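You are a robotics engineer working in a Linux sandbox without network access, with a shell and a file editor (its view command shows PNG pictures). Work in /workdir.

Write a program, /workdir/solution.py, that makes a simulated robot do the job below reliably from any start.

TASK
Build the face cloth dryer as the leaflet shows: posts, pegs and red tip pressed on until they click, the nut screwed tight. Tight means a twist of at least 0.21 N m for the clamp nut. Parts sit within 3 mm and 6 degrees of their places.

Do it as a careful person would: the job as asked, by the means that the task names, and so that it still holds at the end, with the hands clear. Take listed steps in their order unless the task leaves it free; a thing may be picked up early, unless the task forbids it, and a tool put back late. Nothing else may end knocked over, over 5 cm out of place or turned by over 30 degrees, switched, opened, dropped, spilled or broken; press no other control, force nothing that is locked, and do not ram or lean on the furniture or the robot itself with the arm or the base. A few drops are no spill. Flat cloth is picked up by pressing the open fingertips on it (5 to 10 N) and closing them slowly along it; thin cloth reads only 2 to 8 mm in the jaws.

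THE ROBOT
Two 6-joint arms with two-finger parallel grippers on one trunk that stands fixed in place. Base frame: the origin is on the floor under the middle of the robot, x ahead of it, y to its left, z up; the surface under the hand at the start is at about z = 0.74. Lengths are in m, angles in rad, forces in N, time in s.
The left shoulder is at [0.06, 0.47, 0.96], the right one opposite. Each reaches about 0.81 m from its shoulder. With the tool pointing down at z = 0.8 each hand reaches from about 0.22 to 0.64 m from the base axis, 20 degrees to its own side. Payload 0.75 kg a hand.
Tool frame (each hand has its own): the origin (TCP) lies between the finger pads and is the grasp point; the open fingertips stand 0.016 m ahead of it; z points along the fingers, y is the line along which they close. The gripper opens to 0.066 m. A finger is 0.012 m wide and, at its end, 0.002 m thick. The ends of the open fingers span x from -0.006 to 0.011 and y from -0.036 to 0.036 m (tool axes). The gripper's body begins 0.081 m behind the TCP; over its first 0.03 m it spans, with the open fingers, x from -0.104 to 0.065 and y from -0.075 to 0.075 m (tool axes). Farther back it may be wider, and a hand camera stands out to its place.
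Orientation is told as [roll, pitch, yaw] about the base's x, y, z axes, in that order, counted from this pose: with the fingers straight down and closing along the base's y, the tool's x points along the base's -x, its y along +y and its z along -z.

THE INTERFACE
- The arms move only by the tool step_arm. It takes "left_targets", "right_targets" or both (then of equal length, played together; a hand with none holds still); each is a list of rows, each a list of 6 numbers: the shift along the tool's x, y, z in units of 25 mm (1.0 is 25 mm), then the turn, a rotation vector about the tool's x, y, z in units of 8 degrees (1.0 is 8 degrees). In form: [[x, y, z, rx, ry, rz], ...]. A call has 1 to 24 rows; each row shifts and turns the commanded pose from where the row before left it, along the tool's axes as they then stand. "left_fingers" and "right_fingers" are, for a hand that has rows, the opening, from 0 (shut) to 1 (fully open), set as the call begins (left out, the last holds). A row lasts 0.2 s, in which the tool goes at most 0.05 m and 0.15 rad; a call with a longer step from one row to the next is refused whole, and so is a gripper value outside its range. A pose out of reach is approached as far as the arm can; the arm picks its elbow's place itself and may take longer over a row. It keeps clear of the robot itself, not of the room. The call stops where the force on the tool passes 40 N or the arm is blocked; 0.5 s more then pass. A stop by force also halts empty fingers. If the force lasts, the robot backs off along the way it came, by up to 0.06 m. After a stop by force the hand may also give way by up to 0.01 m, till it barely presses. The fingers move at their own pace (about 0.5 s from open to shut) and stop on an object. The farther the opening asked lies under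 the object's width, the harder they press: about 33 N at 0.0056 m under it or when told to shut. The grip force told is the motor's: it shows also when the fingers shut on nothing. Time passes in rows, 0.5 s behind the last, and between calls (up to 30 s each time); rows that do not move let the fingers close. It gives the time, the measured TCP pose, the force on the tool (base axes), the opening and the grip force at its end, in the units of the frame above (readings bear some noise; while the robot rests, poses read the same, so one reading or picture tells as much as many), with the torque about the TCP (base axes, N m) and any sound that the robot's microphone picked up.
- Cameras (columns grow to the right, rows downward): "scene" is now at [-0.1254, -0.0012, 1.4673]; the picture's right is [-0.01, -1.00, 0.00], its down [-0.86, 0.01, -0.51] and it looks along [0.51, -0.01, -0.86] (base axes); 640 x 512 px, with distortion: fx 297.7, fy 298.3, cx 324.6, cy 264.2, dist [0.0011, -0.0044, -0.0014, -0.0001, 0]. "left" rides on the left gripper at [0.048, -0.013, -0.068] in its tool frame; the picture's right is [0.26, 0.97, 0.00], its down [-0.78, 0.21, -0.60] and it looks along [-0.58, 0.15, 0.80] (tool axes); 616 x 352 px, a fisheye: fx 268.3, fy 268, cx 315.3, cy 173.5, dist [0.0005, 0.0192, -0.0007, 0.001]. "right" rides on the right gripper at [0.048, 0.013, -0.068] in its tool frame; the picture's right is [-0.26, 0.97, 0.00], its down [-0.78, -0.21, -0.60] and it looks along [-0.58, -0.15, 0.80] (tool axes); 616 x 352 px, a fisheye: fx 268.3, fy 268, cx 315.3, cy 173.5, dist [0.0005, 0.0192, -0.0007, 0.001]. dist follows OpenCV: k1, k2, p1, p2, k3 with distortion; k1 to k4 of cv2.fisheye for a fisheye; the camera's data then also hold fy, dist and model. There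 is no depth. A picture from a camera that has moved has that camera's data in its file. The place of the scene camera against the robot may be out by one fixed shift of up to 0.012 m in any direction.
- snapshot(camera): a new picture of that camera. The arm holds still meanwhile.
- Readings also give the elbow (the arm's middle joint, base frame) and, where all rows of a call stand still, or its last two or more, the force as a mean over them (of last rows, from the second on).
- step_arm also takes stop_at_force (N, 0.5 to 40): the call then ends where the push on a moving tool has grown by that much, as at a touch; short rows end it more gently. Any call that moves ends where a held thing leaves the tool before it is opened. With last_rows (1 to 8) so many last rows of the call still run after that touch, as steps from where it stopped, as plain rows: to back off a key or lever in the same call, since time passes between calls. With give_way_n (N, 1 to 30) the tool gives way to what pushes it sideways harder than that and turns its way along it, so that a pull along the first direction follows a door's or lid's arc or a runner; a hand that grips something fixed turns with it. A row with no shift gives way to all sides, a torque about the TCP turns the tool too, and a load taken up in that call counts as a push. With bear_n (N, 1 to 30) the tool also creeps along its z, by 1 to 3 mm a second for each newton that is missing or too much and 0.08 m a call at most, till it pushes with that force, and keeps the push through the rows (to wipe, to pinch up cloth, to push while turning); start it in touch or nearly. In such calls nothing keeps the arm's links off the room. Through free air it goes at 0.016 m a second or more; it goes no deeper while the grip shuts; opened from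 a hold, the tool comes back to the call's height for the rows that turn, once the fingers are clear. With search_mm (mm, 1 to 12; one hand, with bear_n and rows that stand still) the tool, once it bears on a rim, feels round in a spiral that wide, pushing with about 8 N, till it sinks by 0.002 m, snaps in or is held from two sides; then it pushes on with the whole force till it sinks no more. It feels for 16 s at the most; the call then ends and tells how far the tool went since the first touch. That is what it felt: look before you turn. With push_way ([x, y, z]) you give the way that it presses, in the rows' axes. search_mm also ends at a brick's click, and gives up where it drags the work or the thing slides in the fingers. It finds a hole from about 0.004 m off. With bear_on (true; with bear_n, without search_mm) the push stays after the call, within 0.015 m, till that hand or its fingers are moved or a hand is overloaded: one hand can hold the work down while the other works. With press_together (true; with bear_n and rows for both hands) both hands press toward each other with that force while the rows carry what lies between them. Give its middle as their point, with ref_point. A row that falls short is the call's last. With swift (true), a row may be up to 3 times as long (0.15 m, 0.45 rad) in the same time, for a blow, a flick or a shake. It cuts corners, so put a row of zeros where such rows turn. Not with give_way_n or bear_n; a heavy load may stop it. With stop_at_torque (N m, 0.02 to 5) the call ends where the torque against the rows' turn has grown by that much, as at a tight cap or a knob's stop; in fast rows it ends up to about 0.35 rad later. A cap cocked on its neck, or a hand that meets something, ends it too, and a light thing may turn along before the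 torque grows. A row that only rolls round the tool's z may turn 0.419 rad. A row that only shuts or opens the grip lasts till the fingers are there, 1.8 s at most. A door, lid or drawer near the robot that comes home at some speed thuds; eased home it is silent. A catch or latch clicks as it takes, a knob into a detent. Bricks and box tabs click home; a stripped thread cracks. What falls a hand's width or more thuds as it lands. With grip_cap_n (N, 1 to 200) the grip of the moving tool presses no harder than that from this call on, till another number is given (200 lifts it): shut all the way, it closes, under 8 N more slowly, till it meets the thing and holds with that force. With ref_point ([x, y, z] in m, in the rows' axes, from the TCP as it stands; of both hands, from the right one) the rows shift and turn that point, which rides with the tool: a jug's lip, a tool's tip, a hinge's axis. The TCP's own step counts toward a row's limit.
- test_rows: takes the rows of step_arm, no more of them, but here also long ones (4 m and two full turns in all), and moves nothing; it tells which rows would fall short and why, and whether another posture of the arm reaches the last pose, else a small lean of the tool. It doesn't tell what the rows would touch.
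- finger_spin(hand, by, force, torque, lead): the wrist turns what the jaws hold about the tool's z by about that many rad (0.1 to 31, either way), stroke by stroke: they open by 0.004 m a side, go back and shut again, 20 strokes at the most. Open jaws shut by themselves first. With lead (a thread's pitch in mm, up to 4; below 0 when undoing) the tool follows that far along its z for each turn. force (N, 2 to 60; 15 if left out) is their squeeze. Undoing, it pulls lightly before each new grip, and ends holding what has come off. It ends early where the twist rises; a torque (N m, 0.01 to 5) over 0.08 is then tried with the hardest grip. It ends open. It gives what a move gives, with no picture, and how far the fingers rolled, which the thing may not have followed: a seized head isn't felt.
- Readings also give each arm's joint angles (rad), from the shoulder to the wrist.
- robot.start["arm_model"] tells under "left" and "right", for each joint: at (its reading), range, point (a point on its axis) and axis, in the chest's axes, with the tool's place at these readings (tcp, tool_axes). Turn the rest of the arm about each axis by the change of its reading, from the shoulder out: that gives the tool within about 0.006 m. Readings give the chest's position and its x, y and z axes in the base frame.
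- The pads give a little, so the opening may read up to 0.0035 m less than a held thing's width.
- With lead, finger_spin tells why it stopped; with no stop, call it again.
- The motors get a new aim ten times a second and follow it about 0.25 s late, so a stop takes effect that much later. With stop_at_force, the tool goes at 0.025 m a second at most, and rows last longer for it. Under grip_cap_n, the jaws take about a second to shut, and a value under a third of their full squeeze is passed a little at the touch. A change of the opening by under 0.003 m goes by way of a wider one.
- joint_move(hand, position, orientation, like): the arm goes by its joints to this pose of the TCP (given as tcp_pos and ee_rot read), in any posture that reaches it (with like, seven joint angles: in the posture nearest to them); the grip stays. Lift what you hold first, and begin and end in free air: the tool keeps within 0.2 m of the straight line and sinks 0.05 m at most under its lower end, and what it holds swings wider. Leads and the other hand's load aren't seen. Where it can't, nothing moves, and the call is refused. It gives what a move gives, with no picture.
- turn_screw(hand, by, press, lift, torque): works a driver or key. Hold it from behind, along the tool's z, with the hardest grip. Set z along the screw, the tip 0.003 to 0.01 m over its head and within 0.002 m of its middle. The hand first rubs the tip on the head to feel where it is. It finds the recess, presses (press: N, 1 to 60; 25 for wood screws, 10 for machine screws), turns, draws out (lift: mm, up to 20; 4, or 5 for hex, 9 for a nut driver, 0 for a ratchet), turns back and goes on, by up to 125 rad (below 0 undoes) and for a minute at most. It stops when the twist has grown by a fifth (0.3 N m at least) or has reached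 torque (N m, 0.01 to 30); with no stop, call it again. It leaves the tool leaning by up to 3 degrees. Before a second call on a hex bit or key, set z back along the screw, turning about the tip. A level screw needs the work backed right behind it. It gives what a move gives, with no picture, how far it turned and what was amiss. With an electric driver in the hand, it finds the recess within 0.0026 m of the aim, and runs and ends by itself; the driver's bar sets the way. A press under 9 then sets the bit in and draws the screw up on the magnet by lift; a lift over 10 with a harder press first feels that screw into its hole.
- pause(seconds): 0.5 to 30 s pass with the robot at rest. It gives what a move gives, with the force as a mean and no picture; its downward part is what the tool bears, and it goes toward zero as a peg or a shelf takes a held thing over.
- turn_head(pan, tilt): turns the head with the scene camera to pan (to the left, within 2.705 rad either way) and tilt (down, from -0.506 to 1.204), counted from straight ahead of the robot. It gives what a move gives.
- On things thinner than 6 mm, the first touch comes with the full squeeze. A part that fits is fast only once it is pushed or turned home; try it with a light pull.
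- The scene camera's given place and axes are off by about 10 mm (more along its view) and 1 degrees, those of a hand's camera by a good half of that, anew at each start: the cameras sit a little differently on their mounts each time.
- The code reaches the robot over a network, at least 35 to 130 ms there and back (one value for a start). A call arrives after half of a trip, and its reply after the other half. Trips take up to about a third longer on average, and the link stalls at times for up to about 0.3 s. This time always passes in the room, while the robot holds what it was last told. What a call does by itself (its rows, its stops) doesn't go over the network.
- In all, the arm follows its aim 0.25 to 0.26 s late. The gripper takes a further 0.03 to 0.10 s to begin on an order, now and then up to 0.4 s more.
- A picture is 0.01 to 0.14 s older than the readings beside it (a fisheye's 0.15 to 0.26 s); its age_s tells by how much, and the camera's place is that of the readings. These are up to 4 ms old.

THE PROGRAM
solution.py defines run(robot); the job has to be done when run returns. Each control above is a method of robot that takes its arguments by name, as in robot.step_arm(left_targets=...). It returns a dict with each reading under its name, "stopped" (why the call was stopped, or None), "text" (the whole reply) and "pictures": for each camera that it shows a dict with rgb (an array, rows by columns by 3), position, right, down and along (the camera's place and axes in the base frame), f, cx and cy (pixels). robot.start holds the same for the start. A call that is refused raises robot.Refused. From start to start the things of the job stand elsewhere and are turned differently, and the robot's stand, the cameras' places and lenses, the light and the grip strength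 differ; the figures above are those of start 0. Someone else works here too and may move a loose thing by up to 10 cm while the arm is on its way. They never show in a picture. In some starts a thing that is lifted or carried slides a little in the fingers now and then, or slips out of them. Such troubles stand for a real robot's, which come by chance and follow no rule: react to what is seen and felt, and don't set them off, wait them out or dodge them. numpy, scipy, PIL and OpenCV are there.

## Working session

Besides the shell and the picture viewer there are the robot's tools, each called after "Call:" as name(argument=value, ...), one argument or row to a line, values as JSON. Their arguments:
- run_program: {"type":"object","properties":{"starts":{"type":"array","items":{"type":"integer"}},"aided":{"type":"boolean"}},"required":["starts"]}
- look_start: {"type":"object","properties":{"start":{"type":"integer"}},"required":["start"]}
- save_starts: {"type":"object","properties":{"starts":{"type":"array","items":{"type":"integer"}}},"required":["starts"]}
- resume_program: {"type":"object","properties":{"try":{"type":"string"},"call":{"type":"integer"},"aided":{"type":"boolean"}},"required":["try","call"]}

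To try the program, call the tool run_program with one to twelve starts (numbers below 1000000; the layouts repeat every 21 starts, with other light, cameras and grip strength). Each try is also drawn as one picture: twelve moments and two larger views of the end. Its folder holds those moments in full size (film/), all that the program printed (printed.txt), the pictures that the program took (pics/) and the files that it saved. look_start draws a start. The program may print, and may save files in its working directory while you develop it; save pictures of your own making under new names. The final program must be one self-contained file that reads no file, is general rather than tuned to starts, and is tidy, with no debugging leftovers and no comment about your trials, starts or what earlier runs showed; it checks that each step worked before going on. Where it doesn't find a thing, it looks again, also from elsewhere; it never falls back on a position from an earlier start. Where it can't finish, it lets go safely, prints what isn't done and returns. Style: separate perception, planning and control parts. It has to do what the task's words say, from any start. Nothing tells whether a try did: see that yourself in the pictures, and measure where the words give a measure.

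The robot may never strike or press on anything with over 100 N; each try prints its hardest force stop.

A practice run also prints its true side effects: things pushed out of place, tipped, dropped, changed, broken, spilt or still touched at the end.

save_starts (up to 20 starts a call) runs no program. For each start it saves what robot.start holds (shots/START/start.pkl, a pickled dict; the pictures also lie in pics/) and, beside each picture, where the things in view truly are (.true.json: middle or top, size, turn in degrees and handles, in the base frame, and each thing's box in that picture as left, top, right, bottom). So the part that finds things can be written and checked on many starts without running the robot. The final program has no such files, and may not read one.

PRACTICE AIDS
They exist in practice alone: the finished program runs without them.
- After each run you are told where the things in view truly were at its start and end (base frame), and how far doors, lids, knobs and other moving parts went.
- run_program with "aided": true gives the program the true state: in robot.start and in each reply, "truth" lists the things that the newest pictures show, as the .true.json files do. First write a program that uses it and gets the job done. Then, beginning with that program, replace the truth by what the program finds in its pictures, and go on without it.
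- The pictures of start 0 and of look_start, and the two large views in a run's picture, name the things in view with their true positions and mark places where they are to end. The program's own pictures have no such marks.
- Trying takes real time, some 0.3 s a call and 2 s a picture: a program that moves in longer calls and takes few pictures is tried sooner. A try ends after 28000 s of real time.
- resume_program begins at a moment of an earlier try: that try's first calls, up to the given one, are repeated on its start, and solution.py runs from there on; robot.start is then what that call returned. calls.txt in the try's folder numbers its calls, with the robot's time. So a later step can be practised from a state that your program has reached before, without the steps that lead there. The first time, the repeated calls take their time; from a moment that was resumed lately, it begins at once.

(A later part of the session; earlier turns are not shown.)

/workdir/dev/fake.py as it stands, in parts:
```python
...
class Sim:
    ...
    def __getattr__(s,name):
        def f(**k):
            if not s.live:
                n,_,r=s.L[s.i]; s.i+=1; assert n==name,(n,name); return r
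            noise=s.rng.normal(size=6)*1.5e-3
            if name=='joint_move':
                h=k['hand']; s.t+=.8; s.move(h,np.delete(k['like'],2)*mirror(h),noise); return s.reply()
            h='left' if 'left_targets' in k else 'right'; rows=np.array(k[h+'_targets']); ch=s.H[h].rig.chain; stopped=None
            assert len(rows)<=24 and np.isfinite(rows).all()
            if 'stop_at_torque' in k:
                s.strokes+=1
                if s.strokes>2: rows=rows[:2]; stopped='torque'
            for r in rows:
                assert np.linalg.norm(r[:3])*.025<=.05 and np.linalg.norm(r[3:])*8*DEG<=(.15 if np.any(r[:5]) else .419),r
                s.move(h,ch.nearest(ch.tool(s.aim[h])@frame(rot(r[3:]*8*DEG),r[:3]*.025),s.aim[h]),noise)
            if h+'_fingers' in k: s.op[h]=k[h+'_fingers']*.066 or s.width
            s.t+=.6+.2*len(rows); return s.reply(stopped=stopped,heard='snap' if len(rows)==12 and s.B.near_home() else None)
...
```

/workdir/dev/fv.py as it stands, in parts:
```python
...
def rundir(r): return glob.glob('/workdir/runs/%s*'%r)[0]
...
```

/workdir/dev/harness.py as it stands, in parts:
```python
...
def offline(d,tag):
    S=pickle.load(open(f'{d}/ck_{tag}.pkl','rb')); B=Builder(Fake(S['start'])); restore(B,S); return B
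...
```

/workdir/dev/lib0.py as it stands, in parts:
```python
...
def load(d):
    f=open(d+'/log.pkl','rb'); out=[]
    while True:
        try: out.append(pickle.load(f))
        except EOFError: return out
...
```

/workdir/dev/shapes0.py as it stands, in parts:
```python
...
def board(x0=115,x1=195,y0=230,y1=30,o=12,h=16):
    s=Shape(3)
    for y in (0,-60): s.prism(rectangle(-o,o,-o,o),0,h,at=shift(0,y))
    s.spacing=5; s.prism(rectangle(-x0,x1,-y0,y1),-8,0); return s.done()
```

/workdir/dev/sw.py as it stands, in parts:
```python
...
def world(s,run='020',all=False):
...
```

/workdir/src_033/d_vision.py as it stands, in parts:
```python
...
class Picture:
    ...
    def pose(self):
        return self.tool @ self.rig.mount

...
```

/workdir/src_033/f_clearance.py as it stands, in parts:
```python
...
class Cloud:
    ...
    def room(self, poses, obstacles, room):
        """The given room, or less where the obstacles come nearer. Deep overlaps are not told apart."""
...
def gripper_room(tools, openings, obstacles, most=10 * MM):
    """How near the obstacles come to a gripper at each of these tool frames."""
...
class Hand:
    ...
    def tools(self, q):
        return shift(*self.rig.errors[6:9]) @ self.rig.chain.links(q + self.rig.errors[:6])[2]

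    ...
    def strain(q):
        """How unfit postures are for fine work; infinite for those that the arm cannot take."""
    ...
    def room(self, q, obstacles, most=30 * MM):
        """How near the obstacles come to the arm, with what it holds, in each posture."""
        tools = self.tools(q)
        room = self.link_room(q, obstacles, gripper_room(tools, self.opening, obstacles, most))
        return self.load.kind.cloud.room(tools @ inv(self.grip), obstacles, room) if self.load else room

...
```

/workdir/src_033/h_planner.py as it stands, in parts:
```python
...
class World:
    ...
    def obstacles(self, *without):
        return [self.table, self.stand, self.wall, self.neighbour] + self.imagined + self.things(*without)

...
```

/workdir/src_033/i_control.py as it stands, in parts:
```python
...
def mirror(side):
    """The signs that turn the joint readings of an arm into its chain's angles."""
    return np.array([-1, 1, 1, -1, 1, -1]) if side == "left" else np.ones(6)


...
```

```bash
cd /workdir/src; cat i_control.py
```

```text
# ======================================================================
# Control: moving the arms and the fingers
# ======================================================================

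UPRIGHT = np.diag([-1.0, 1, -1])
CAMERA_PLACE = np.array([47.55, 12.6, -67.8]) * MM


def mirror(side):
    """The signs that turn the joint readings of an arm into its chain's angles."""
    return np.array([-1, 1, 1, -1, 1, -1]) if side == "left" else np.ones(6)


def tool_read(reading, side):
    turn = Rotation.from_euler("xyz", reading[side + "_ee_rot"]).as_matrix()
    return frame(turn @ UPRIGHT, reading[side + "_tcp_pos"])


def make_hands(start):
    hands = []
    for side, sign in (("left", -1), ("right", 1)):
        chain = Chain(np.add(start["chest position"], start["arm_model"][side]["point"][1]))
        mount = inv(tool_read(start, side)) @ camera_frame(start["pictures"][side])
        mount[:3, 3] = CAMERA_PLACE * [1, sign, 1]
        hands.append(Hand(side, Rig(mount, chain)))
    hands[0].other, hands[1].other = hands[1], hands[0]
    return hands


class Servo:
    """Drives one arm. Its joints are springs with friction: each stands still while its aim lies within a dead band."""

    ROW_SHIFT, ROW_TURN, ROW_ROLL = 0.044, 0.135, 0.4
    STIFFNESS = np.array([73, 250, 230, 57, 100, 6.5])
    UNSTEADINESS = np.array([1.2, 2.5, 2.5, 1.8, 1.8, 1.8]) * 1e-3
    STRAIGHT_WRIST = 0.13

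    def __init__(self, link, hand):
        self.link, self.hand, self.chain = link, hand, hand.rig.chain
        self.learnt = np.zeros((2, 6))
        self.forget_aim()

    def dead_band(self, q):
        """Aim less reading, for joints that go down (first row) and up (second row); the hand's weight shifts and widens it."""
        lever = self.chain.jacobian(q, apply(self.chain.tool(q), EZ * -0.1))[2]
        half = [1.5, 1, 8, 2, 2.5, 2] + np.abs(lever) * [0, 26, 0, 20, 0, 0]
        return (lever * [0, 41, 24, 60, 50, 0] + [-half, half]) * 1e-3 + self.learnt

    def _lead(self, q, going):
        """The aim that takes each joint to q as it goes down (-1), stands (0) or goes up (1)."""
        down, up = self.dead_band(q)
        return q + (up + down) / 2 + going * (up - down) / 2

    def forget_aim(self):
        """After a stop, the robot has set an aim of its own."""
        self.aim, self.aim_known = self._lead(self.hand.joints, 0), False

    def _jump(self, aim):
        """Set the aim by a move of the joints; False if that is refused."""
        T = self.chain.tool(aim)
        try:
            reply = self.link.call("joint_move", hand=self.hand.name, position=T[:3, 3].tolist(),
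                                   orientation=Rotation.from_matrix(T[:3, :3] @ UPRIGHT).as_euler("xyz").tolist(),
                                   like=np.insert(aim * mirror(self.hand.name), 2, 0).tolist())
        except self.link.robot.Refused:
            return False
        self.aim, self.aim_known = aim, True
        if reply["stopped"]:
            self.forget_aim()
        self.link.check_loads()
        return self.aim_known

    def _step(self, rows, opening=None, **options):
        """Tell why the rows were not all played, if so."""
        side = self.hand.name
        if opening is not None:
            options[side + "_fingers"] = float(np.clip(opening / WIDE_OPEN, 0, 1))
        reply = self.link.call("step_arm", **{side + "_targets": np.asarray(rows, float).tolist()}, **options)
        stopped = reply["stopped"] or ("out of reach" if "out of reach" in reply["text"] else None)
        if stopped:
            self.forget_aim()
        self.link.check_loads()
        return stopped

    def _play(self, aims, opening=None, **options):
        """Lead the aim through these postures in rows that are short enough; tell why it stopped, if it did."""
        if not self.aim_known:
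            self._jump(self.aim)
        poses = [self.chain.tool(self.aim)]
        for start, end in zip([self.aim] + list(aims), aims):
            for count in range(int(np.abs(end - start).max() / 0.2) + 1, 200):
                way = self.chain.links(np.linspace(start, end, count + 1))[2]
                steps = np.array([offset(a, b) for a, b in zip(way[1:], way)])
                if (np.linalg.norm(steps.reshape(-1, 2, 3), axis=2) < [self.ROW_SHIFT, self.ROW_TURN]).all():
                    break
            poses += list(way[1:])
        steps = [inv(a) @ b for a, b in zip(poses, poses[1:])]
        rows = [np.r_[step[:3, 3] / 0.025, rotvec(step[:3, :3]) / (8 * DEG)] for step in steps]
        self.aim = aims[-1]
        for first in range(0, len(rows), 24):
            stopped = self._step(rows[first:first + 24], None if first else opening, **options)
            if stopped:
                return stopped
        return None

    def _glide(self, aim, opening):
        """Lead the aim straight to a posture; by the joints while the wrist is too straight for rows."""
        start, way = self.aim, aim - self.aim
        enter, leave = np.sort((np.array([-1, 1]) * self.STRAIGHT_WRIST - start[4]) / (way[4] or 1e-9)).clip(0, 1)
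        if enter == leave:
            return self._play([aim] * 2, opening)
        stopped = self._play([start + enter * way], opening) if enter or opening is not None else None
        for share in np.linspace(enter, leave, int((leave - enter) * np.abs(way).max() / 0.5) + 2)[1:]:
            if not stopped and not self._jump(start + share * way):
                stopped = self._play([start + share * way]) if self.aim_known else "a move of the joints failed"
        return stopped or (self._play([aim] * 2) if leave < 1 else None)

    def follow(self, path, opening=None):
        """Go along a path of postures through free air; tell why it stopped, if it did."""
        self.learnt *= 0.5
        for before, q in zip([self.hand.joints] + path, path):
            stopped, opening = self._glide(self._lead(q, np.sign(q - before)), opening), None
            if stopped:
                return stopped
        return None

    def _postures(self, tools):
        postures = [self.hand.joints]
        for tool in tools:
            postures.append(self.hand.toward(tool, postures[-1]))
        return np.array(postures)

    def line(self, goal, step=0.012, opening=None, force=(0, 0, 0)):
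        """Move the tool straight to a frame, perhaps bearing with a force meanwhile; tell why it stopped, if it did."""
        hand = self.hand
        twist = offset(goal, hand.tool)
        count = int(max(np.linalg.norm(twist[:3]) / step, np.linalg.norm(twist[3:]) / 0.1)) + 1
        postures = self._postures([nudge(hand.tool, twist * i / count) for i in range(1, count + 1)])
        going = np.clip(np.diff(postures, axis=0) * count / 2e-3, -1, 1)
        aims = [self._lead(q, sense) + force @ self.chain.jacobian(q, self.chain.tool(q)[:3, 3])[:3] / self.STIFFNESS
                for q, sense in zip(postures[1:], going)]
        return self._play(aims + aims[-1:], opening)

    def _correction(self, goal, tolerance, point):
        """The joints' steps toward a frame, and the miss in units of the tolerance along x, y and z of the base.

        A joint that moves brings in its own unsteadiness, so only those move that gain more than that.
        """
        hand, weights = self.hand, 1 / np.r_[tolerance, [0.9 * DEG] * 3]
        miss = weights * np.r_[apply(goal, point) - apply(hand.tool, point), offset(goal, hand.tool)[3:]]
        effects = weights[:, None] * self.chain.jacobian(hand.joints, apply(hand.tool, point))
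        moving = np.array(list(product((0, 1), repeat=6)))
        steps = np.linalg.pinv(effects * moving[:, None], rcond=3e-3) @ miss * moving
        left = ((steps @ effects.T - miss) ** 2).sum(1) + moving @ ((effects * self.UNSTEADINESS) ** 2).sum(0)
        return steps[1 + left[1:].argmin()], np.linalg.norm(miss)

    def settle(self, goal, tolerance, tries=3, point=FINGERTIP):
        """In free air, correct until a point of the tool is where the goal puts it, and learn the dead bands meanwhile."""
        for _ in range(tries):
            step, miss = self._correction(goal, tolerance, point)
            if miss < 1:
                break
            q, going = self.hand.joints + step, np.sign(step)
            aim = self._lead(q, going)
            if not self._jump(aim) and self._play([aim] * 2):
                raise Trouble(f"the {self.hand.name} hand is blocked")
            self.learnt += np.clip(q - self.hand.joints, -0.012, 0.012) * (0.45 * np.abs(going) + np.outer([-0.1, 0.1], going))

    def touch(self, goal, tolerance, point):
        """Make a short, exact move that may end in a light touch."""
        step, _ = self._correction(goal, tolerance, point)
        return self._play([self._lead(self.hand.joints + share * step, np.sign(step)) for share in (0.5, 1, 1)])

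    def press(self, point, forces, ways, tool=None):
        """Push through a point with one force after another, by aiming past a tool frame or the present one.

        Each force comes with the way in which the work may yield, and the joints' friction is made up for along that way.
        """
        q = self.hand.joints if tool is None else self._postures([tool])[1]
        effects = self.chain.jacobian(q, point)
        going = np.clip(ways @ np.linalg.pinv(effects, rcond=1e-2)[:, :3].T / 0.7, -1, 1)
        return self._play(self._lead(q, going) + forces @ effects[:3] / self.STIFFNESS)

    def relax(self):
        """Take the strain out of an arm that is held by what it grips or touches."""
        self._play([self._lead(self.hand.joints, 0)] * 2)

    def roll(self, angle, step=ROW_ROLL, **options):
        """Turn the wrist about the tool's axis; tell why it stopped, if it did."""
        if not self.aim_known:
            self._jump(self.aim)
        count = min(int(abs(angle) / step) + 1, 23)
        self.aim = self.aim + [0, 0, 0, 0, 0, angle]
        return self._step([[0, 0, 0, 0, 0, angle / count / (8 * DEG)]] * count + [[0] * 6], **options)

    @property
    def torque(self):
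        """The torque felt against a roll of the wrist."""
        return -self.hand.tool[:3, 2] @ self.link.reading[self.hand.name + "_wrist_torque"]

    def twist(self, torque):
        """Turn on about the tool's axis in small steps; tell whether the work then withstands about that torque."""
        roll, felt = np.eye(6)[5], [0.0] * 2
        aim = self._lead(self.hand.joints, roll)
        for _ in range(22):
            aim = aim + roll * (max(1.15 * torque - felt[-1], 0) / self.STIFFNESS[5] + 0.015 * (felt[-1] < 0.7 * torque))
            self._play([aim] * 3)
            felt.append(self.torque)
            note("  twist %.3f %.3f %.1f" % (felt[-1], self.hand.joints[5], self.hand.opening / MM))
            if np.mean(felt[-3:]) > torque:
                return True
        return np.mean(felt[-6:]) > 0.9 * torque

    def fingers(self, opening, **options):
        self._step(np.zeros((1, 6)), opening, **options)


class Link:
    """Passes calls to the robot and keeps the hands' state in step with its readings.

    The tool's reading is steadier than those of the joints, but has a constant bias, which the
    camera's place that comes with a picture is free of.
    """

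    def __init__(self, robot, hands):
        self.robot, self.hands, self.reading = robot, hands, robot.start
        self.clicks = 0
        self.biases = {hand: [] for hand in hands}
        for hand in hands:
            self._learn_bias(hand, robot.start["pictures"][hand.name])

    def _update(self, hand, tool):
        angles = np.delete(self.reading[hand.name + "_joint angles"], 2) * mirror(hand.name)
        exact = hand.rig.chain.nearest(tool, angles)
        hand.joints = exact if np.isfinite(exact).all() else angles
        hand.opening = self.reading[hand.name + "_opening"]
        if hand.load:
            hand.load.pose = hand.tool @ inv(hand.grip)

    def _learn_bias(self, hand, data):
        tool = camera_frame(data) @ inv(hand.rig.nominal_mount)
        self.biases[hand].append((tool_read(self.reading, hand.name) - tool)[:3, 3])
        self._update(hand, tool)

    def _listen(self, reply):
        sounds = str(reply.get("heard"))
        self.clicks += sounds.count("snap") + sounds.count("click") - sounds.count("pop")
        return reply

    def call(self, control, **arguments):
        self.reading = reply = getattr(self.robot, control)(**arguments)
        self._listen(reply)
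        note("     ", control, extra(reply)) if extra(reply) else None
        for hand in self.hands:
            self._update(hand, shift(*-np.median(self.biases[hand], 0)) @ tool_read(reply, hand.name))
        return reply

    def check_loads(self):
        for hand in self.hands:
            part = hand.load
            if part and hand.opening < 3 * MM:
                hand.load = None
                part.lose()
                raise Trouble(f"the {part.name} slipped out of the {hand.name} hand")
            if part and hand.opening < hand.width - 6 * MM:
                hand.width, part.dangles = hand.opening, True
                raise Trouble(f"the {part.name} has slipped in the {hand.name} hand")

    def picture(self, hand):
        data = self._listen(self.robot.snapshot(camera=hand.name))["pictures"][hand.name]
        self._learn_bias(hand, data)
        return Picture(data, hand.rig, hand.joints, hand.opening, hand.other.bodies())

    def scene_picture(self, rig=None):
        data = self._listen(self.robot.snapshot(camera="scene"))["pictures"]["scene"]
        arms = [body for hand in self.hands for body in hand.bodies()]
        return Picture(data, rig or Rig(camera_frame(data)), other_hands=arms)


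class Mover:
    """Takes the arms through free air, round the things and round each other."""

    def __init__(self, link, world, rng):
        self.world, self.rng = world, rng
        self.servos = {hand: Servo(link, hand) for hand in world.hands}

    def _get_clear(self, hand, obstacles):
        """Draw a hand back or up if that gives it more room."""
        tools = np.array([shift(z=up) @ hand.tool @ shift(z=-back) for up, back in ((0, 0), (0, 0.03), (0.03, 0), (0.03, 0.03), (0.07, 0))])
        postures = np.nan_to_num(hand.nearest(tools, hand.joints))
        best = np.where(np.isfinite(hand.strain(postures)), hand.room(postures, obstacles, 12 * MM), -1).argmax()
        if best:
            self.servos[hand].line(tools[best])

    def _plan(self, hand, goal, opening, obstacles, may_send_away):
        """A free path, and whether the fingers may take their opening at once."""
        if may_send_away:
            self.make_room(hand, [goal], 15 * MM)
        remedies = [lambda: self.rest(hand.other)] * may_send_away
        remedies += [lambda: self._get_clear(hand, obstacles + hand.other.bodies())] + [lambda: self.rest(hand)] * (goal is not hand.rest)
        while True:
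            present, path = hand.opening, None
            at_once = opening is not None and (opening < present or hand.room(hand.joints[None], obstacles, 0.04)[0] > 0.03)
            hand.opening = max(opening, present) if at_once else present
            for strict in (True, False):
                path = path or find_path(hand, goal, obstacles + hand.other.bodies(), self.world.front_edge, self.rng, strict)
            hand.opening = present
            if path:
                return path, at_once
            if not remedies:
                raise Trouble(f"there is no free way for the {hand.name} arm")
            remedies.pop(0)()

    def travel(self, hand, goal, opening=None, also_avoid=(), may_send_away=True):
        for _ in range(3):
            path, at_once = self._plan(hand, goal, opening, self.world.obstacles(hand.load) + list(also_avoid), may_send_away)
            stopped = self.servos[hand].follow(path, opening if at_once else None)
            if not stopped:
                if opening is not None and not at_once:
                    self.servos[hand].fingers(opening)
                return
        raise Trouble(f"the {hand.name} arm stopped on its way: {stopped}")

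    def rest(self, hand):
        if np.abs(hand.joints - hand.rest).max() > 0.1:
            self.travel(hand, hand.rest, may_send_away=False)

    def make_room(self, hand, postures, margin=25 * MM):
        """Send the other arm to rest if it is near any of these postures."""
        if hand.room(np.array(postures), hand.other.bodies()).min() < margin:
            self.rest(hand.other)
```

```bash
cd /workdir/dev; cat > t132.py <<'E'
from fv import *
from harness import *
d=rundir('033_start50'); L=load(d)
B=offline(d,'survey'); h=B.world.hands[0]
for n in (25,26,27,28,29,30):
    name,k,rep=L[n]
    print(n,name,rep['text'][:420].replace('\n',' | ') if n in (26,28) else '')
    q=np.delete(rep['left_joint angles'],2)*mirror('left')
    print(q,'room',h.room(q[None],B.world.obstacles(),0.1),'strain',h.strain(q[None]),rep['left_elbow'],rep['left_ee_rot'],rep['right_tcp_pos'])
    if name=='step_arm': print(len(k['left_targets']),np.round(k['left_targets'][0],2),k.get('left_fingers'))
E
python t132.py; sed -n '/^class Hand/,/^def find_path/p' ../src/f_clearance.py; grep -l "passed its limit" /workdir/runs/0[23]*/notes.txt
```

```text
25 step_arm 
[-0.38   0.122  2.096 -0.476 -0.168 -2.288] room [0.041] strain [0.336] [0.1488, 0.4358, 1.2536] [-0.647, 0.929, 2.091] [0.297, -0.4711, 1.1884]
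2 [ 0.02  0.12 -0.36  0.13  0.16  0.18] None
26 step_arm time: 43.8 | left_tcp_pos: [0.4593, 0.3062, 0.9187] | left_ee_rot: [0.136, 1.159, -3.058] | left_force: [-1.3, 0.7, 1.7] | left_wrist_torque: [-0.17, -0.07, 0.18] | left_opening: 0.0661 | left_grasp_force: 0.0 | left_joint angles: [0.613, 0.14, 0.0, 2.424, 0.829, -0.709, 2.745] | left_elbow: [0.1417, 0.4143, 1.2485] | right_tcp_pos: [0.297, -0.4711, 1.1884] | right_ee_rot: [0.002, -0.696, 0.0] | right_force: [0.9, 0.7, 0.2] | right_wrist_to
[-0.613  0.14   2.424 -0.829 -0.709 -2.745] room [0.01] strain [0.138] [0.1417, 0.4143, 1.2485] [0.136, 1.159, -3.058] [0.297, -0.4711, 1.1884]
6 [-1.23  0.96 -0.08  0.14 -0.22 -0.86] None
27 joint_move 
[-0.613  0.138  2.423 -0.824 -0.705 -2.749] room [0.009] strain [0.137] [0.1417, 0.4143, 1.2485] [0.143, 1.161, -3.054] [0.297, -0.4711, 1.1884]
28 step_arm time: 45.9 | left_tcp_pos: [0.4463, 0.3129, 0.9163] | left_ee_rot: [0.244, 1.171, -2.902] | left_force: [-0.2, -1.2, 0.1] | left_wrist_torque: [-0.2, -0.19, 0.23] | left_opening: 0.0661 | left_grasp_force: 0.1 | left_joint angles: [0.648, 0.134, 0.0, 2.471, 0.871, -0.784, 2.806] | left_elbow: [0.1374, 0.4103, 1.2465] | right_tcp_pos: [0.297, -0.4711, 1.1883] | right_ee_rot: [0.002, -0.696, 0.0] | right_force: [1.1, -0.9, 1.2] | right_wrist_
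[-0.648  0.134  2.471 -0.871 -0.784 -2.806] room [0.022] strain [0.255] [0.1374, 0.4103, 1.2465] [0.244, 1.171, -2.902] [0.297, -0.4711, 1.1883]
4 [-1.18 -0.42 -0.16  0.22 -0.43  0.37] 1.0
29 joint_move 
[-0.648  0.133  2.47  -0.878 -0.782 -2.798] room [0.023] strain [0.24] [0.1374, 0.4103, 1.2465] [0.234, 1.171, -2.911] [0.2969, -0.4711, 1.1883]
30 step_arm 
[-0.648  0.216  2.557 -0.913 -0.749 -2.655] room [0.033] strain [0.144] [0.1577, 0.3949, 1.2393] [-0.221, 0.991, 2.922] [0.2969, -0.4711, 1.1883]
4 [-1.04 -0.43 -0.03  0.17 -0.47  0.53] 1.0
class Hand:
    """One arm as the planner knows it. Its joint angles are always those that would be read."""

    SWEEP = np.array([0.55, 0.55, 0.42, 0.18, 0.22, 0.1])

    def __init__(self, name, rig):
        self.name, self.rig = name, rig
        self.shoulder = rig.chain.shoulder
        self.rest = np.array([0.0, -0.75, 1.9, 0.0, 1.3, 0.0])
        self.joints = self.opening = self.load = self.grip = self.width = self.other = None

    @property
    def tool(self):
        return self.rig.tool(self.joints)

    def reach(self, places):
        """How far places are from the shoulder, seen from above."""
        return np.linalg.norm((places - self.shoulder)[..., :2], axis=-1)

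    def tools(self, q):
        return shift(*self.rig.errors[6:9]) @ self.rig.chain.links(q + self.rig.errors[:6])[2]

    def nearest(self, tools, q):
        errors = self.rig.errors
        return self.rig.chain.nearest(shift(*-errors[6:9]) @ tools, q + errors[:6]) - errors[:6]

    def toward(self, tool, q):
        """The posture near q for a frame; if that is out of reach, one that gives up the frame's turn before its place."""
        exact, weights = self.nearest(tool, q), np.repeat([1, 0.03], 3)
        if np.isfinite(exact).all() and (exact > Chain.LOW).all() and (exact < Chain.HIGH).all() and exact[2] > 0.3:
            return exact
        low, high = np.minimum(q, Chain.LOW + [0.03, 0.03, 0.3, 0.03, 0.03, 0.03]), np.maximum(q, Chain.HIGH - 0.03)
        return least_squares(lambda x: np.r_[weights * offset(tool, self.rig.tool(x)), 0.005 * (x - q)], q, bounds=(low - 1e-6, high + 1e-6)).x

    @staticmethod
    def strain(q):
        """How unfit postures are for fine work; infinite for those that the arm cannot take."""
        slack = np.minimum(q - Chain.LOW, Chain.HIGH - q).min(-1)
        bend, wrist = q[..., 2] - 0.2, np.abs(q[..., 4])
        motor_in = wrist - 1.65 - 0.55 * ramp(np.cos(q[..., 5]) * np.sign(q[..., 4]), -0.8, 0.1)
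        cost = 0.5 * ramp(slack, 0.3, 0.05) + 0.8 * ramp(bend, 0.75, 0.2) ** 2 + 0.4 * ramp(wrist, 0.35, 0.05)
        cost = cost + 0.1 * np.abs(q[..., 3]) + 0.02 * np.abs(q[..., 5])
        return np.where((slack > 0.04) & (bend > 0.2) & (motor_in < 0), cost, np.inf)

    def postures(self, tools, *side_trips):
        """For each tool frame the best posture and its strain, if short straight moves reach its side trips."""
        errors = self.rig.errors
        both = wrap(self.rig.chain.solve(shift(*-errors[6:9]) @ tools) - errors[:6])
        costs = self.strain(both)
        for trip in side_trips:
            i, k = np.nonzero(np.isfinite(costs))
            there = self.nearest(trip[i], both[i, k])
            costs[i, k] += np.where(np.abs(there - both[i, k]).max(1) < 0.9, 0.2 * self.strain(there), np.inf)
        return both[np.arange(len(both)), costs.argmin(1)], costs.min(1)

    def link_room(self, q, obstacles, room):
        elbow, wrist, _ = self.rig.chain.links(q)
        balls = [(self.shoulder + 2 * elbow) / 3] + [elbow + share * (wrist - elbow) for share in np.linspace(0, 1, 7)]
        poses = np.tile(np.eye(4), (len(balls) * len(elbow), 1, 1))
        poses[:, :3, 3] = np.vstack(balls)
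        return LINK_BALL.room(poses, obstacles, np.tile(np.broadcast_to(room, len(elbow)), len(balls))).reshape(len(balls), -1).min(0)

    def room(self, q, obstacles, most=30 * MM):
        """How near the obstacles come to the arm, with what it holds, in each posture."""
        tools = self.tools(q)
        room = self.link_room(q, obstacles, gripper_room(tools, self.opening, obstacles, most))
        return self.load.kind.cloud.room(tools @ inv(self.grip), obstacles, room) if self.load else room

    def bodies(self, q=None):
        """The arm as a set of obstacles."""
        q = self.joints if q is None else q
        elbow, wrist, _ = (x[0] for x in self.rig.chain.links(q))
        links = [Body("link", LINK, pose=frame(turn_onto(EZ, b - a), a)) for a, b in ((self.shoulder, elbow), (elbow, wrist))]
        return links + gripper_bodies(self.rig.tool(q), self.opening)


def find_path(hand, goal, obstacles, front_edge, rng, strict, margin=20 * MM):
/workdir/runs/020_start5/notes.txt
/workdir/runs/032_start48/notes.txt
/workdir/runs/033_start50/notes.txt
```

```bash
cd /workdir/dev; cat > t132.py <<'E'
from fv import *
from harness import *
d=rundir('033_start50'); L=load(d)
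B=offline(d,'survey'); h=B.world.hands[0]
for n in (25,26,28,30):
    name,k,rep=L[n]
    q=np.delete(rep['left_joint angles'],2)*mirror('left')
    print(n,rep['stopped'],[(b.name,round(float(h.room(q[None],[b],0.1)[0]),3), round(float(gripper_room(h.tools(q[None]),0.066,[b],0.1)[0]),3)) for b in B.world.obstacles() if h.room(q[None],[b],0.1)[0]<0.05])
for n in ('short post','threaded post'): p=B.world.parts[n][0]; print(p.pose[:3,3],p.shape.high)
print(B.world.board.pose, B.world.table.pose)
name,k,rep=L[26]; print(np.round(k['left_targets'],2))
for n in range(1,32): print(n,L[n][0],L[n][1].get('camera',''),end='; ')
E
python t132.py; grep "passed its limit" /workdir/runs/032_start48/notes.txt | cut -c1-200;  sed -n '/^def find_path/,$p' ../src/f_clearance.py; sed -n '1,/^class Hand/p' ../src/f_clearance.py; sed -n '/def survey_views/,/def foot_site/p' ../src/h_planner.py
```

```text
25 None [('threaded post', 0.041, 0.041)]
26 stopped in row 6 (left hand): the force on the tool passed its limit at 50 N (the readings are from after the stop); the commanded pose is now the measured one [('short post', 0.022, 0.022), ('threaded post', 0.01, 0.01)]
28 stopped in row 4 (left hand): the force on the tool passed its limit at 50 N (the readings are from after the stop); the commanded pose is now the measured one [('short post', 0.024, 0.024), ('threaded post', 0.022, 0.022)]
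30 None [("robot's stand", 0.033, 0.033), ('short post', 0.038, 0.038), ('threaded post', 0.041, 0.041), ('nut', 0.044, 0.044)]
[0.481 0.332 0.749] [0.01  0.011 0.133]
[0.481 0.272 0.749] [0.01  0.011 0.162]
[[ 1.    -0.008  0.001  0.481]
 [ 0.008  1.    -0.     0.332]
 [-0.001  0.     1.     0.748]
 [ 0.     0.     0.     1.   ]] [[ 1.    -0.008  0.     0.311]
 [ 0.008  1.     0.    -0.671]
 [ 0.     0.     1.     0.74 ]
 [ 0.     0.     0.     1.   ]]
[[-1.23  0.96 -0.08  0.14 -0.22 -0.86]
 [-1.42  0.6  -0.25  0.26 -0.26 -0.77]
 [-1.5   0.21 -0.39  0.38 -0.26 -0.66]
 [-1.48 -0.19 -0.52  0.49 -0.22 -0.54]
 [-1.35 -0.57 -0.61  0.58 -0.15 -0.41]
 [ 0.    0.    0.    0.    0.    0.  ]]
1 joint_move ; 2 step_arm ; 3 joint_move ; 4 step_arm ; 5 turn_head ; 6 snapshot scene; 7 step_arm ; 8 snapshot left; 9 step_arm ; 10 snapshot left; 11 step_arm ; 12 step_arm ; 13 snapshot left; 14 step_arm ; 15 snapshot left; 16 step_arm ; 17 step_arm ; 18 step_arm ; 19 snapshot left; 20 step_arm ; 21 step_arm ; 22 snapshot left; 23 step_arm ; 24 joint_move ; 25 step_arm ; 26 step_arm ; 27 joint_move ; 28 step_arm ; 29 joint_move ; 30 step_arm ; 31 snapshot left; [694 1173s 181c]       step_arm ['stopped in row 8 (left hand): the force on the tool passed its limit at 40 N (the readings are from after the ']
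def find_path(hand, goal, obstacles, front_edge, rng, strict, margin=20 * MM):
    """Postures after the present one, with straight free ways between them, that end at the goal; or None.

    The margin is less near an end that has less room. A strict path gains it soon, and keeps a load well over the table.
    """
    ends = np.array([hand.joints, goal])
    room_at_ends, gain = hand.room(ends, obstacles), 0.12 if strict else 0.035
    least_x = min(front_edge + 0.04, hand.tools(ends)[:, 0, 3].min() - 5 * MM) - 0.06 * (not strict) if hand.load else 0.15
    leeway = 0.02 if np.isfinite(hand.strain(ends)).all() else 0.1

    def free(q):
        away = np.linalg.norm((q[:, None] - ends) * hand.SWEEP, axis=2)
        needed = np.minimum(margin, (room_at_ends - 1.5 * MM + gain * away).min(1))
        ok = (np.isfinite(hand.strain(q)) | (away.min(1) < leeway)) & (hand.tools(q)[:, 0, 3] > least_x)
        ok[ok] = hand.room(q[ok], obstacles, margin + MM) > needed[ok]
        return ok

    def way_free(a, b):
        steps = int(np.abs(b - a) @ hand.SWEEP / (14 * MM)) + 2
        return free(np.linspace(a, b, steps)[2::5]).all() and free(np.linspace(a, b, steps)).all()

    if way_free(*ends):
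        return [goal]
    lifts = [hand.nearest(shift(z=up) @ hand.tools(ends) @ shift(z=-back), ends)
             for up in (0, 0.04, 0.09, 0.16) for back in (0, 0.04, 0.09) if up or back]
    lifts += [ends + [0, -a, a * b, 0, a * c, 0] for a in (0.2, 0.45) for b, c in ((0, 1), (0.7, 0))]
    nodes, known = np.vstack([ends] + [q[free(q)] for q in (np.nan_to_num(np.vstack(lifts), nan=9.0),)]), {}
    for attempt in range(5 if strict else 10):
        share = rng.random((min(40 + 20 * attempt, 140), 1))
        extra = ends[0] + share * (ends[1] - ends[0]) - [0, 0.25, 0, 0, 0, 0]
        extra = extra + rng.normal(size=extra.shape) * [0.2, 0.25, 0.25, 0.3, 0.4, 0.4] * (1 + 0.4 * (attempt % 5))
        nodes = np.vstack([nodes, extra[free(extra)]])
        steps = np.abs(nodes[:, None] - nodes)
        lengths = (steps * [1.7, 1.7, 1.3, 1, 1, 1]).max(2) + 0.5 * steps @ hand.SWEEP + 0.35
        for _ in range(60):
            for (a, b), ok in known.items():
                lengths[a, b] = lengths[b, a] = lengths[a, b] * ok
            before = dijkstra(lengths, indices=0, return_predecessors=True)[1]
            route = [1]
            while before[route[0]] >= 0:
                route.insert(0, before[route[0]])
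            if route[0] != 0:
                break
            for a, b in zip(route, route[1:]):
                if (a, b) not in known:
                    known[a, b] = way_free(nodes[a], nodes[b])
                if not known[a, b]:
                    break
            else:
                return list(nodes[route[1:]])
    return None


# ======================================================================
# Planning: reach and clearance
# ======================================================================

class Cloud:
    """Balls that cover the skin of a rigid thing, in small groups for a quick first test."""

    def __init__(self, points, radii):
        groups = [np.arange(len(points))]
        while len(groups[0]) > 16:
            groups = [half for group in groups for half in
                      np.array_split(group[np.argsort(points[group, np.ptp(points[group], axis=0).argmax()])], 2)]
        index = np.array([np.resize(group, len(groups[0])) for group in groups])
        self.points, self.radii = points[index], np.broadcast_to(radii, len(points))[index]
        self.centres = self.points.mean(1)
        self.bounds = (np.linalg.norm(self.points - self.centres[:, None], axis=2) + self.radii).max(1)

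    def room(self, poses, obstacles, room):
        """The given room, or less where the obstacles come nearer. Deep overlaps are not told apart."""
        room = np.array(np.broadcast_to(room, len(poses)), float)
        if not len(poses):
            return room
        turns, places = poses[:, :3, :3].transpose(0, 2, 1), poses[:, None, :3, 3]
        centres = self.centres @ turns + places
        low, high = centres.min((0, 1)), centres.max((0, 1))
        for body in obstacles:
            shape, middle = body.shape, body.middle
            if np.maximum(low - middle, middle - high).max() > shape.radius + self.bounds.max() + room.max():
                continue
            back, live = inv(body.pose), np.flatnonzero(room > -4 * MM)
            local = apply(back, centres[live])
            gap = np.maximum(shape.low - local, local - shape.high).max(2) - self.bounds
            i, group = np.nonzero(gap < room[live, None])
            near = shape.distance(local[i, group]) - self.bounds[group] < room[live[i]]
            i, group = live[i[near]], group[near]
            for part in range(0, len(i), 2000):
                k, g = i[part:part + 2000], group[part:part + 2000]
                points = apply(back, self.points[g] @ turns[k] + places[k]).reshape(-1, 3)
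                np.minimum.at(room, k, (shape.distance(points).reshape(len(k), -1) - self.radii[g]).min(1))
        return room


def finger_cloud():
    fine, coarse = np.vstack(FINGER.skins(2.5 * MM)), np.vstack(FINGER.skins(7 * MM))
    points = np.vstack([fine[fine[:, 2] > -8 * MM], coarse[coarse[:, 2] <= -8 * MM]])
    return Cloud(points, 3 * MM * ramp(points[:, 2], 0, -50 * MM))


FINGER_CLOUD = finger_cloud()
PALM_CLOUD = Cloud(np.vstack(PALM.skins(16 * MM)), 8 * MM)
LINK_BALL = Cloud(np.zeros((1, 3)), 55 * MM)
FINGERTIP = np.array([3.3, 0, 16.6]) * MM
WIDE_OPEN = 66 * MM


def gripper_room(tools, openings, obstacles, most=10 * MM):
    """How near the obstacles come to a gripper at each of these tool frames."""
    aside = np.tile(np.eye(4), (len(tools), 1, 1))
    room = PALM_CLOUD.room(tools, obstacles, most)
    for side in (1, -1):
        aside[:, 1, 1], aside[:, 1, 3] = side, side * np.asarray(openings) / 2
        room = FINGER_CLOUD.room(tools @ aside, obstacles, room)
    return room


def gripper_bodies(tool, opening):
    return [Body("palm", PALM, pose=tool)] + [Body("finger", FINGER, pose=tool @ side) for side in finger_frames(opening)]


class Hand:
    def survey_views(self, hands, lenses, cells, count, obstacles):
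        """For each hand a round of varied postures; together they see each cell from several sides."""
        options, near = [], min(0.1 + np.ptp(cells, axis=0).max() / 2, 0.26)
        for hand in hands:
            targets = cells[self.rng.integers(len(cells), size=1500)]
            postures, strain = self.views(hand, targets, (0.77 * near, 0.33), (42, 80), obstacles, 30 * MM)
            for q, cost, camera in list(zip(postures, strain, hand.tools(postures) @ hand.rig.mount))[:250]:
                seen, lens = apply(inv(camera), cells), lenses[hand]
                sharp = np.minimum(1, (near / np.linalg.norm(seen, axis=1)) ** 2.5)
                options.append((hand, q, cost, camera, lens.lookup(lens.clear, lens.pixels(seen)) * sharp))
        rounds, covering = {hand: [] for hand in hands}, np.zeros(len(cells))
        if not options:
            return rounds
        sights, turns = np.array([o[4] for o in options]), np.array([o[3][:3, :3] for o in options])
        appeal = np.exp(-0.4 * np.array([o[2] for o in options]))
        for _ in range(count):
            best = np.argmax(appeal * (np.exp(-covering / 1.5) * (1 - np.exp(-sights / 1.5))).sum(1))
            hand, q = options[best][:2]
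            rounds[hand].append(q)
            covering += sights[best]
            alike = ramp((turns * turns[best]).sum((1, 2)), 1.8, 3)
            appeal *= np.where([o[0] is hand for o in options], 0.9 - 0.45 * alike, 1)
        return {hand: shortest_round(hand.joints, postures) for hand, postures in rounds.items()}

    def foot_site(self, lenience):
```

```bash
cd /workdir/runs; grep -h "dish slipped\|dish has slipped" -l */notes.txt; for f in 02[89]*/notes.txt 03*/notes.txt; do grep -H "grip dish\|dish slipped" $f | sed 's/notes.txt//; s/  */ /g' | cut -c1-110; done | head -70; sed -n '/def /,$p' /workdir/src/g_parts.py | grep -n -i "dish" 
```

```text
021_start5/notes.txt
025_start5/notes.txt
027_start3/notes.txt
029_start12/notes.txt
033_start50/notes.txt
029_start10/:[228 435s 85c] grip dish left miss [-0. -0.3 -1. ] width 38.9/39.5
029_start10/:[248 474s 95c] grip dish right miss [-0. -0.3 0.5] width 38.9/39.5
029_start12/:[350 686s 111c] grip dish left miss [-0. -0.2 0.9] width 39.0/39.5
029_start12/:[351 687s 111c] !! trying again: the dish slipped out of the left hand
029_start12/:[377 736s 113c] grip dish left miss [-0.4 0.4 0.5] width 39.4/39.5
029_start13/:[151 330s 75c] grip dish left miss [-1. -0.8 -1.6] width 38.7/39.5
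029_start14/:[161 324s 76c] grip dish left miss [-1.1 0.6 -0.6] width 38.7/39.5
031_start16/:[217 427s 83c] grip dish left miss [-0.2 -0.4 -0.8] width 38.5/39.5
031_start17/:[149 297s 68c] grip dish left miss [ 0.4 0.2 -0.7] width 39.3/39.5
031_start18/:[88 182s 57c] grip dish left miss [-0.4 -0.7 -0.4] width 38.1/39.5
031_start19/:[280 538s 87c] grip dish left miss [-0.7 0.3 -1. ] width 38.2/39.5
031_start22/:[122 260s 64c] grip dish left miss [-1.2 0.3 -0.9] width 38.9/39.5
031_start33/:[358 658s 90c] grip dish left miss [-2.3 -0. -0.1] width 38.4/39.5
031_start33/:[517 986s 116c] grip dish right miss [-0.4 -0.3 0.6] width 38.5/39.5
031_start34/:[135 272s 63c] grip dish left miss [ 3.1 -0.1 0.9] width 37.8/39.5
031_start35/:[174 332s 66c] grip dish left miss [2.3 0.1 0.8] width 39.0/39.5
031_start36/:[221 444s 82c] grip dish left miss [ 0.3 -0.1 -1.2] width 38.9/39.5
032_start40/:[243 484s 92c] grip dish left miss [-0.9 -1.1 -0.4] width 38.0/39.5
032_start43/:[120 242s 62c] grip dish left miss [0.6 0.4 1.2] width 39.2/39.5
032_start44/:[118 278s 205c] grip dish left miss [ 1.8 -0.9 -0.6] width 38.7/39.5
032_start45/:[120 233s 62c] grip dish left miss [ 0.4 0.4 -0.7] width 38.4/39.5
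032_start46/:[178 322s 70c] grip dish left miss [-0.6 -0.8 -0.4] width 38.4/39.5
032_start47/:[109 206s 56c] grip dish left miss [-0.1 -0.5 1.1] width 39.0/39.5
032_start48/:[102 226s 65c] grip dish left miss [-0.4 -0.5 -0.4] width 39.2/39.5
032_start49/:[160 324s 72c] grip dish left miss [ 1.1 0.4 -1.1] width 38.5/39.5
032_start54/:[296 588s 85c] grip dish left miss [-0.7 0.5 -0.6] width 38.6/39.5
032_start54/:[313 612s 85c] grip dish right miss [ 1.4 0.1 -0.5] width 38.7/39.5
032_start57/:[238 438s 86c] grip dish left miss [ 1. 0.1 -0.4] width 38.2/39.5
033_start41/:[202 396s 85c] grip dish left miss [ 0.4 -4.3 -2.5] width 37.9/39.5
033_start50/:[331 648s 119c] grip dish left miss [-0.1 -0.7 -1. ] width 38.1/39.5
033_start50/:[335 660s 120c] !! trying again: the dish slipped out of the left hand
033_start51/:[142 274s 73c] grip dish left miss [-0.3 -0.8 0.1] width 38.7/39.5
033_start52/:[311 619s 90c] grip dish left miss [-1.1 0.3 -0.5] width 38.8/39.5
033_start52/:[1329 2961s 418c] grip dish right miss [ 0.4 1.2 -0.7] width 39.4/39.5
033_start53/:[250 417s 66c] grip dish left miss [2.4 0.3 1.5] width 39.0/39.5
033_start53/:[270 453s 75c] grip dish right miss [-0.5 1.5 1.2] width 37.7/39.5
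033_start58/:[178 329s 72c] grip dish left miss [-0.6 0.6 -1.3] width 38.6/39.5
033_start61/:[197 358s 78c] grip dish left miss [-0.5 1. -0.6] width 38.0/39.5
033_start63/:[220 393s 89c] grip dish left miss [-0.3 0.3 -0.3] width 39.0/39.5
033_start64/:[105 225s 69c] grip dish left miss [ 0.3 -1.3 -0.5] width 39.0/39.5
033_start65/:[122 229s 65c] grip dish left miss [-3. -0.7 -4.7] width 38.0/39.5
142:        "dish": Kind(dish_shape(), "teal", round_pinch(13, 39.5, (2, 4, 5.2)), 24),
158:    ("dish", "foot", [shift(z=12 * MM)]),
```

```bash
cd /workdir/dev; python fv.py 033_start50 339 raw=1 full=1 2>&1 | tail -3; ls ../runs/033_start50/pics | sed -n '1,400p' | tr '\n' ' ' | cut -c1-100; ls ../runs/033_start50/film
```

```text
    f=n if isinstance(n,dict) else next(f for f in s.F if f['n']==n); n=f['n']; restore(s.B,f[when]); H=s.B.world.hands; pics=[]
                                   ~~~~^^^^^^^^^^^^^^^^^^^^^^^^^^^^^
StopIteration
000_left.json 000_left.png 000_right.json 000_right.png 000_scene.json 000_scene.png 007_scene.json 
00_0s.png
01_47s.png
02_97s.png
03_187s.png
04_300s.png
05_448s.png
06_667s.png
07_826s.png
08_952s.png
09_1143s.png
10_1355s.png
11_1558s.png
```

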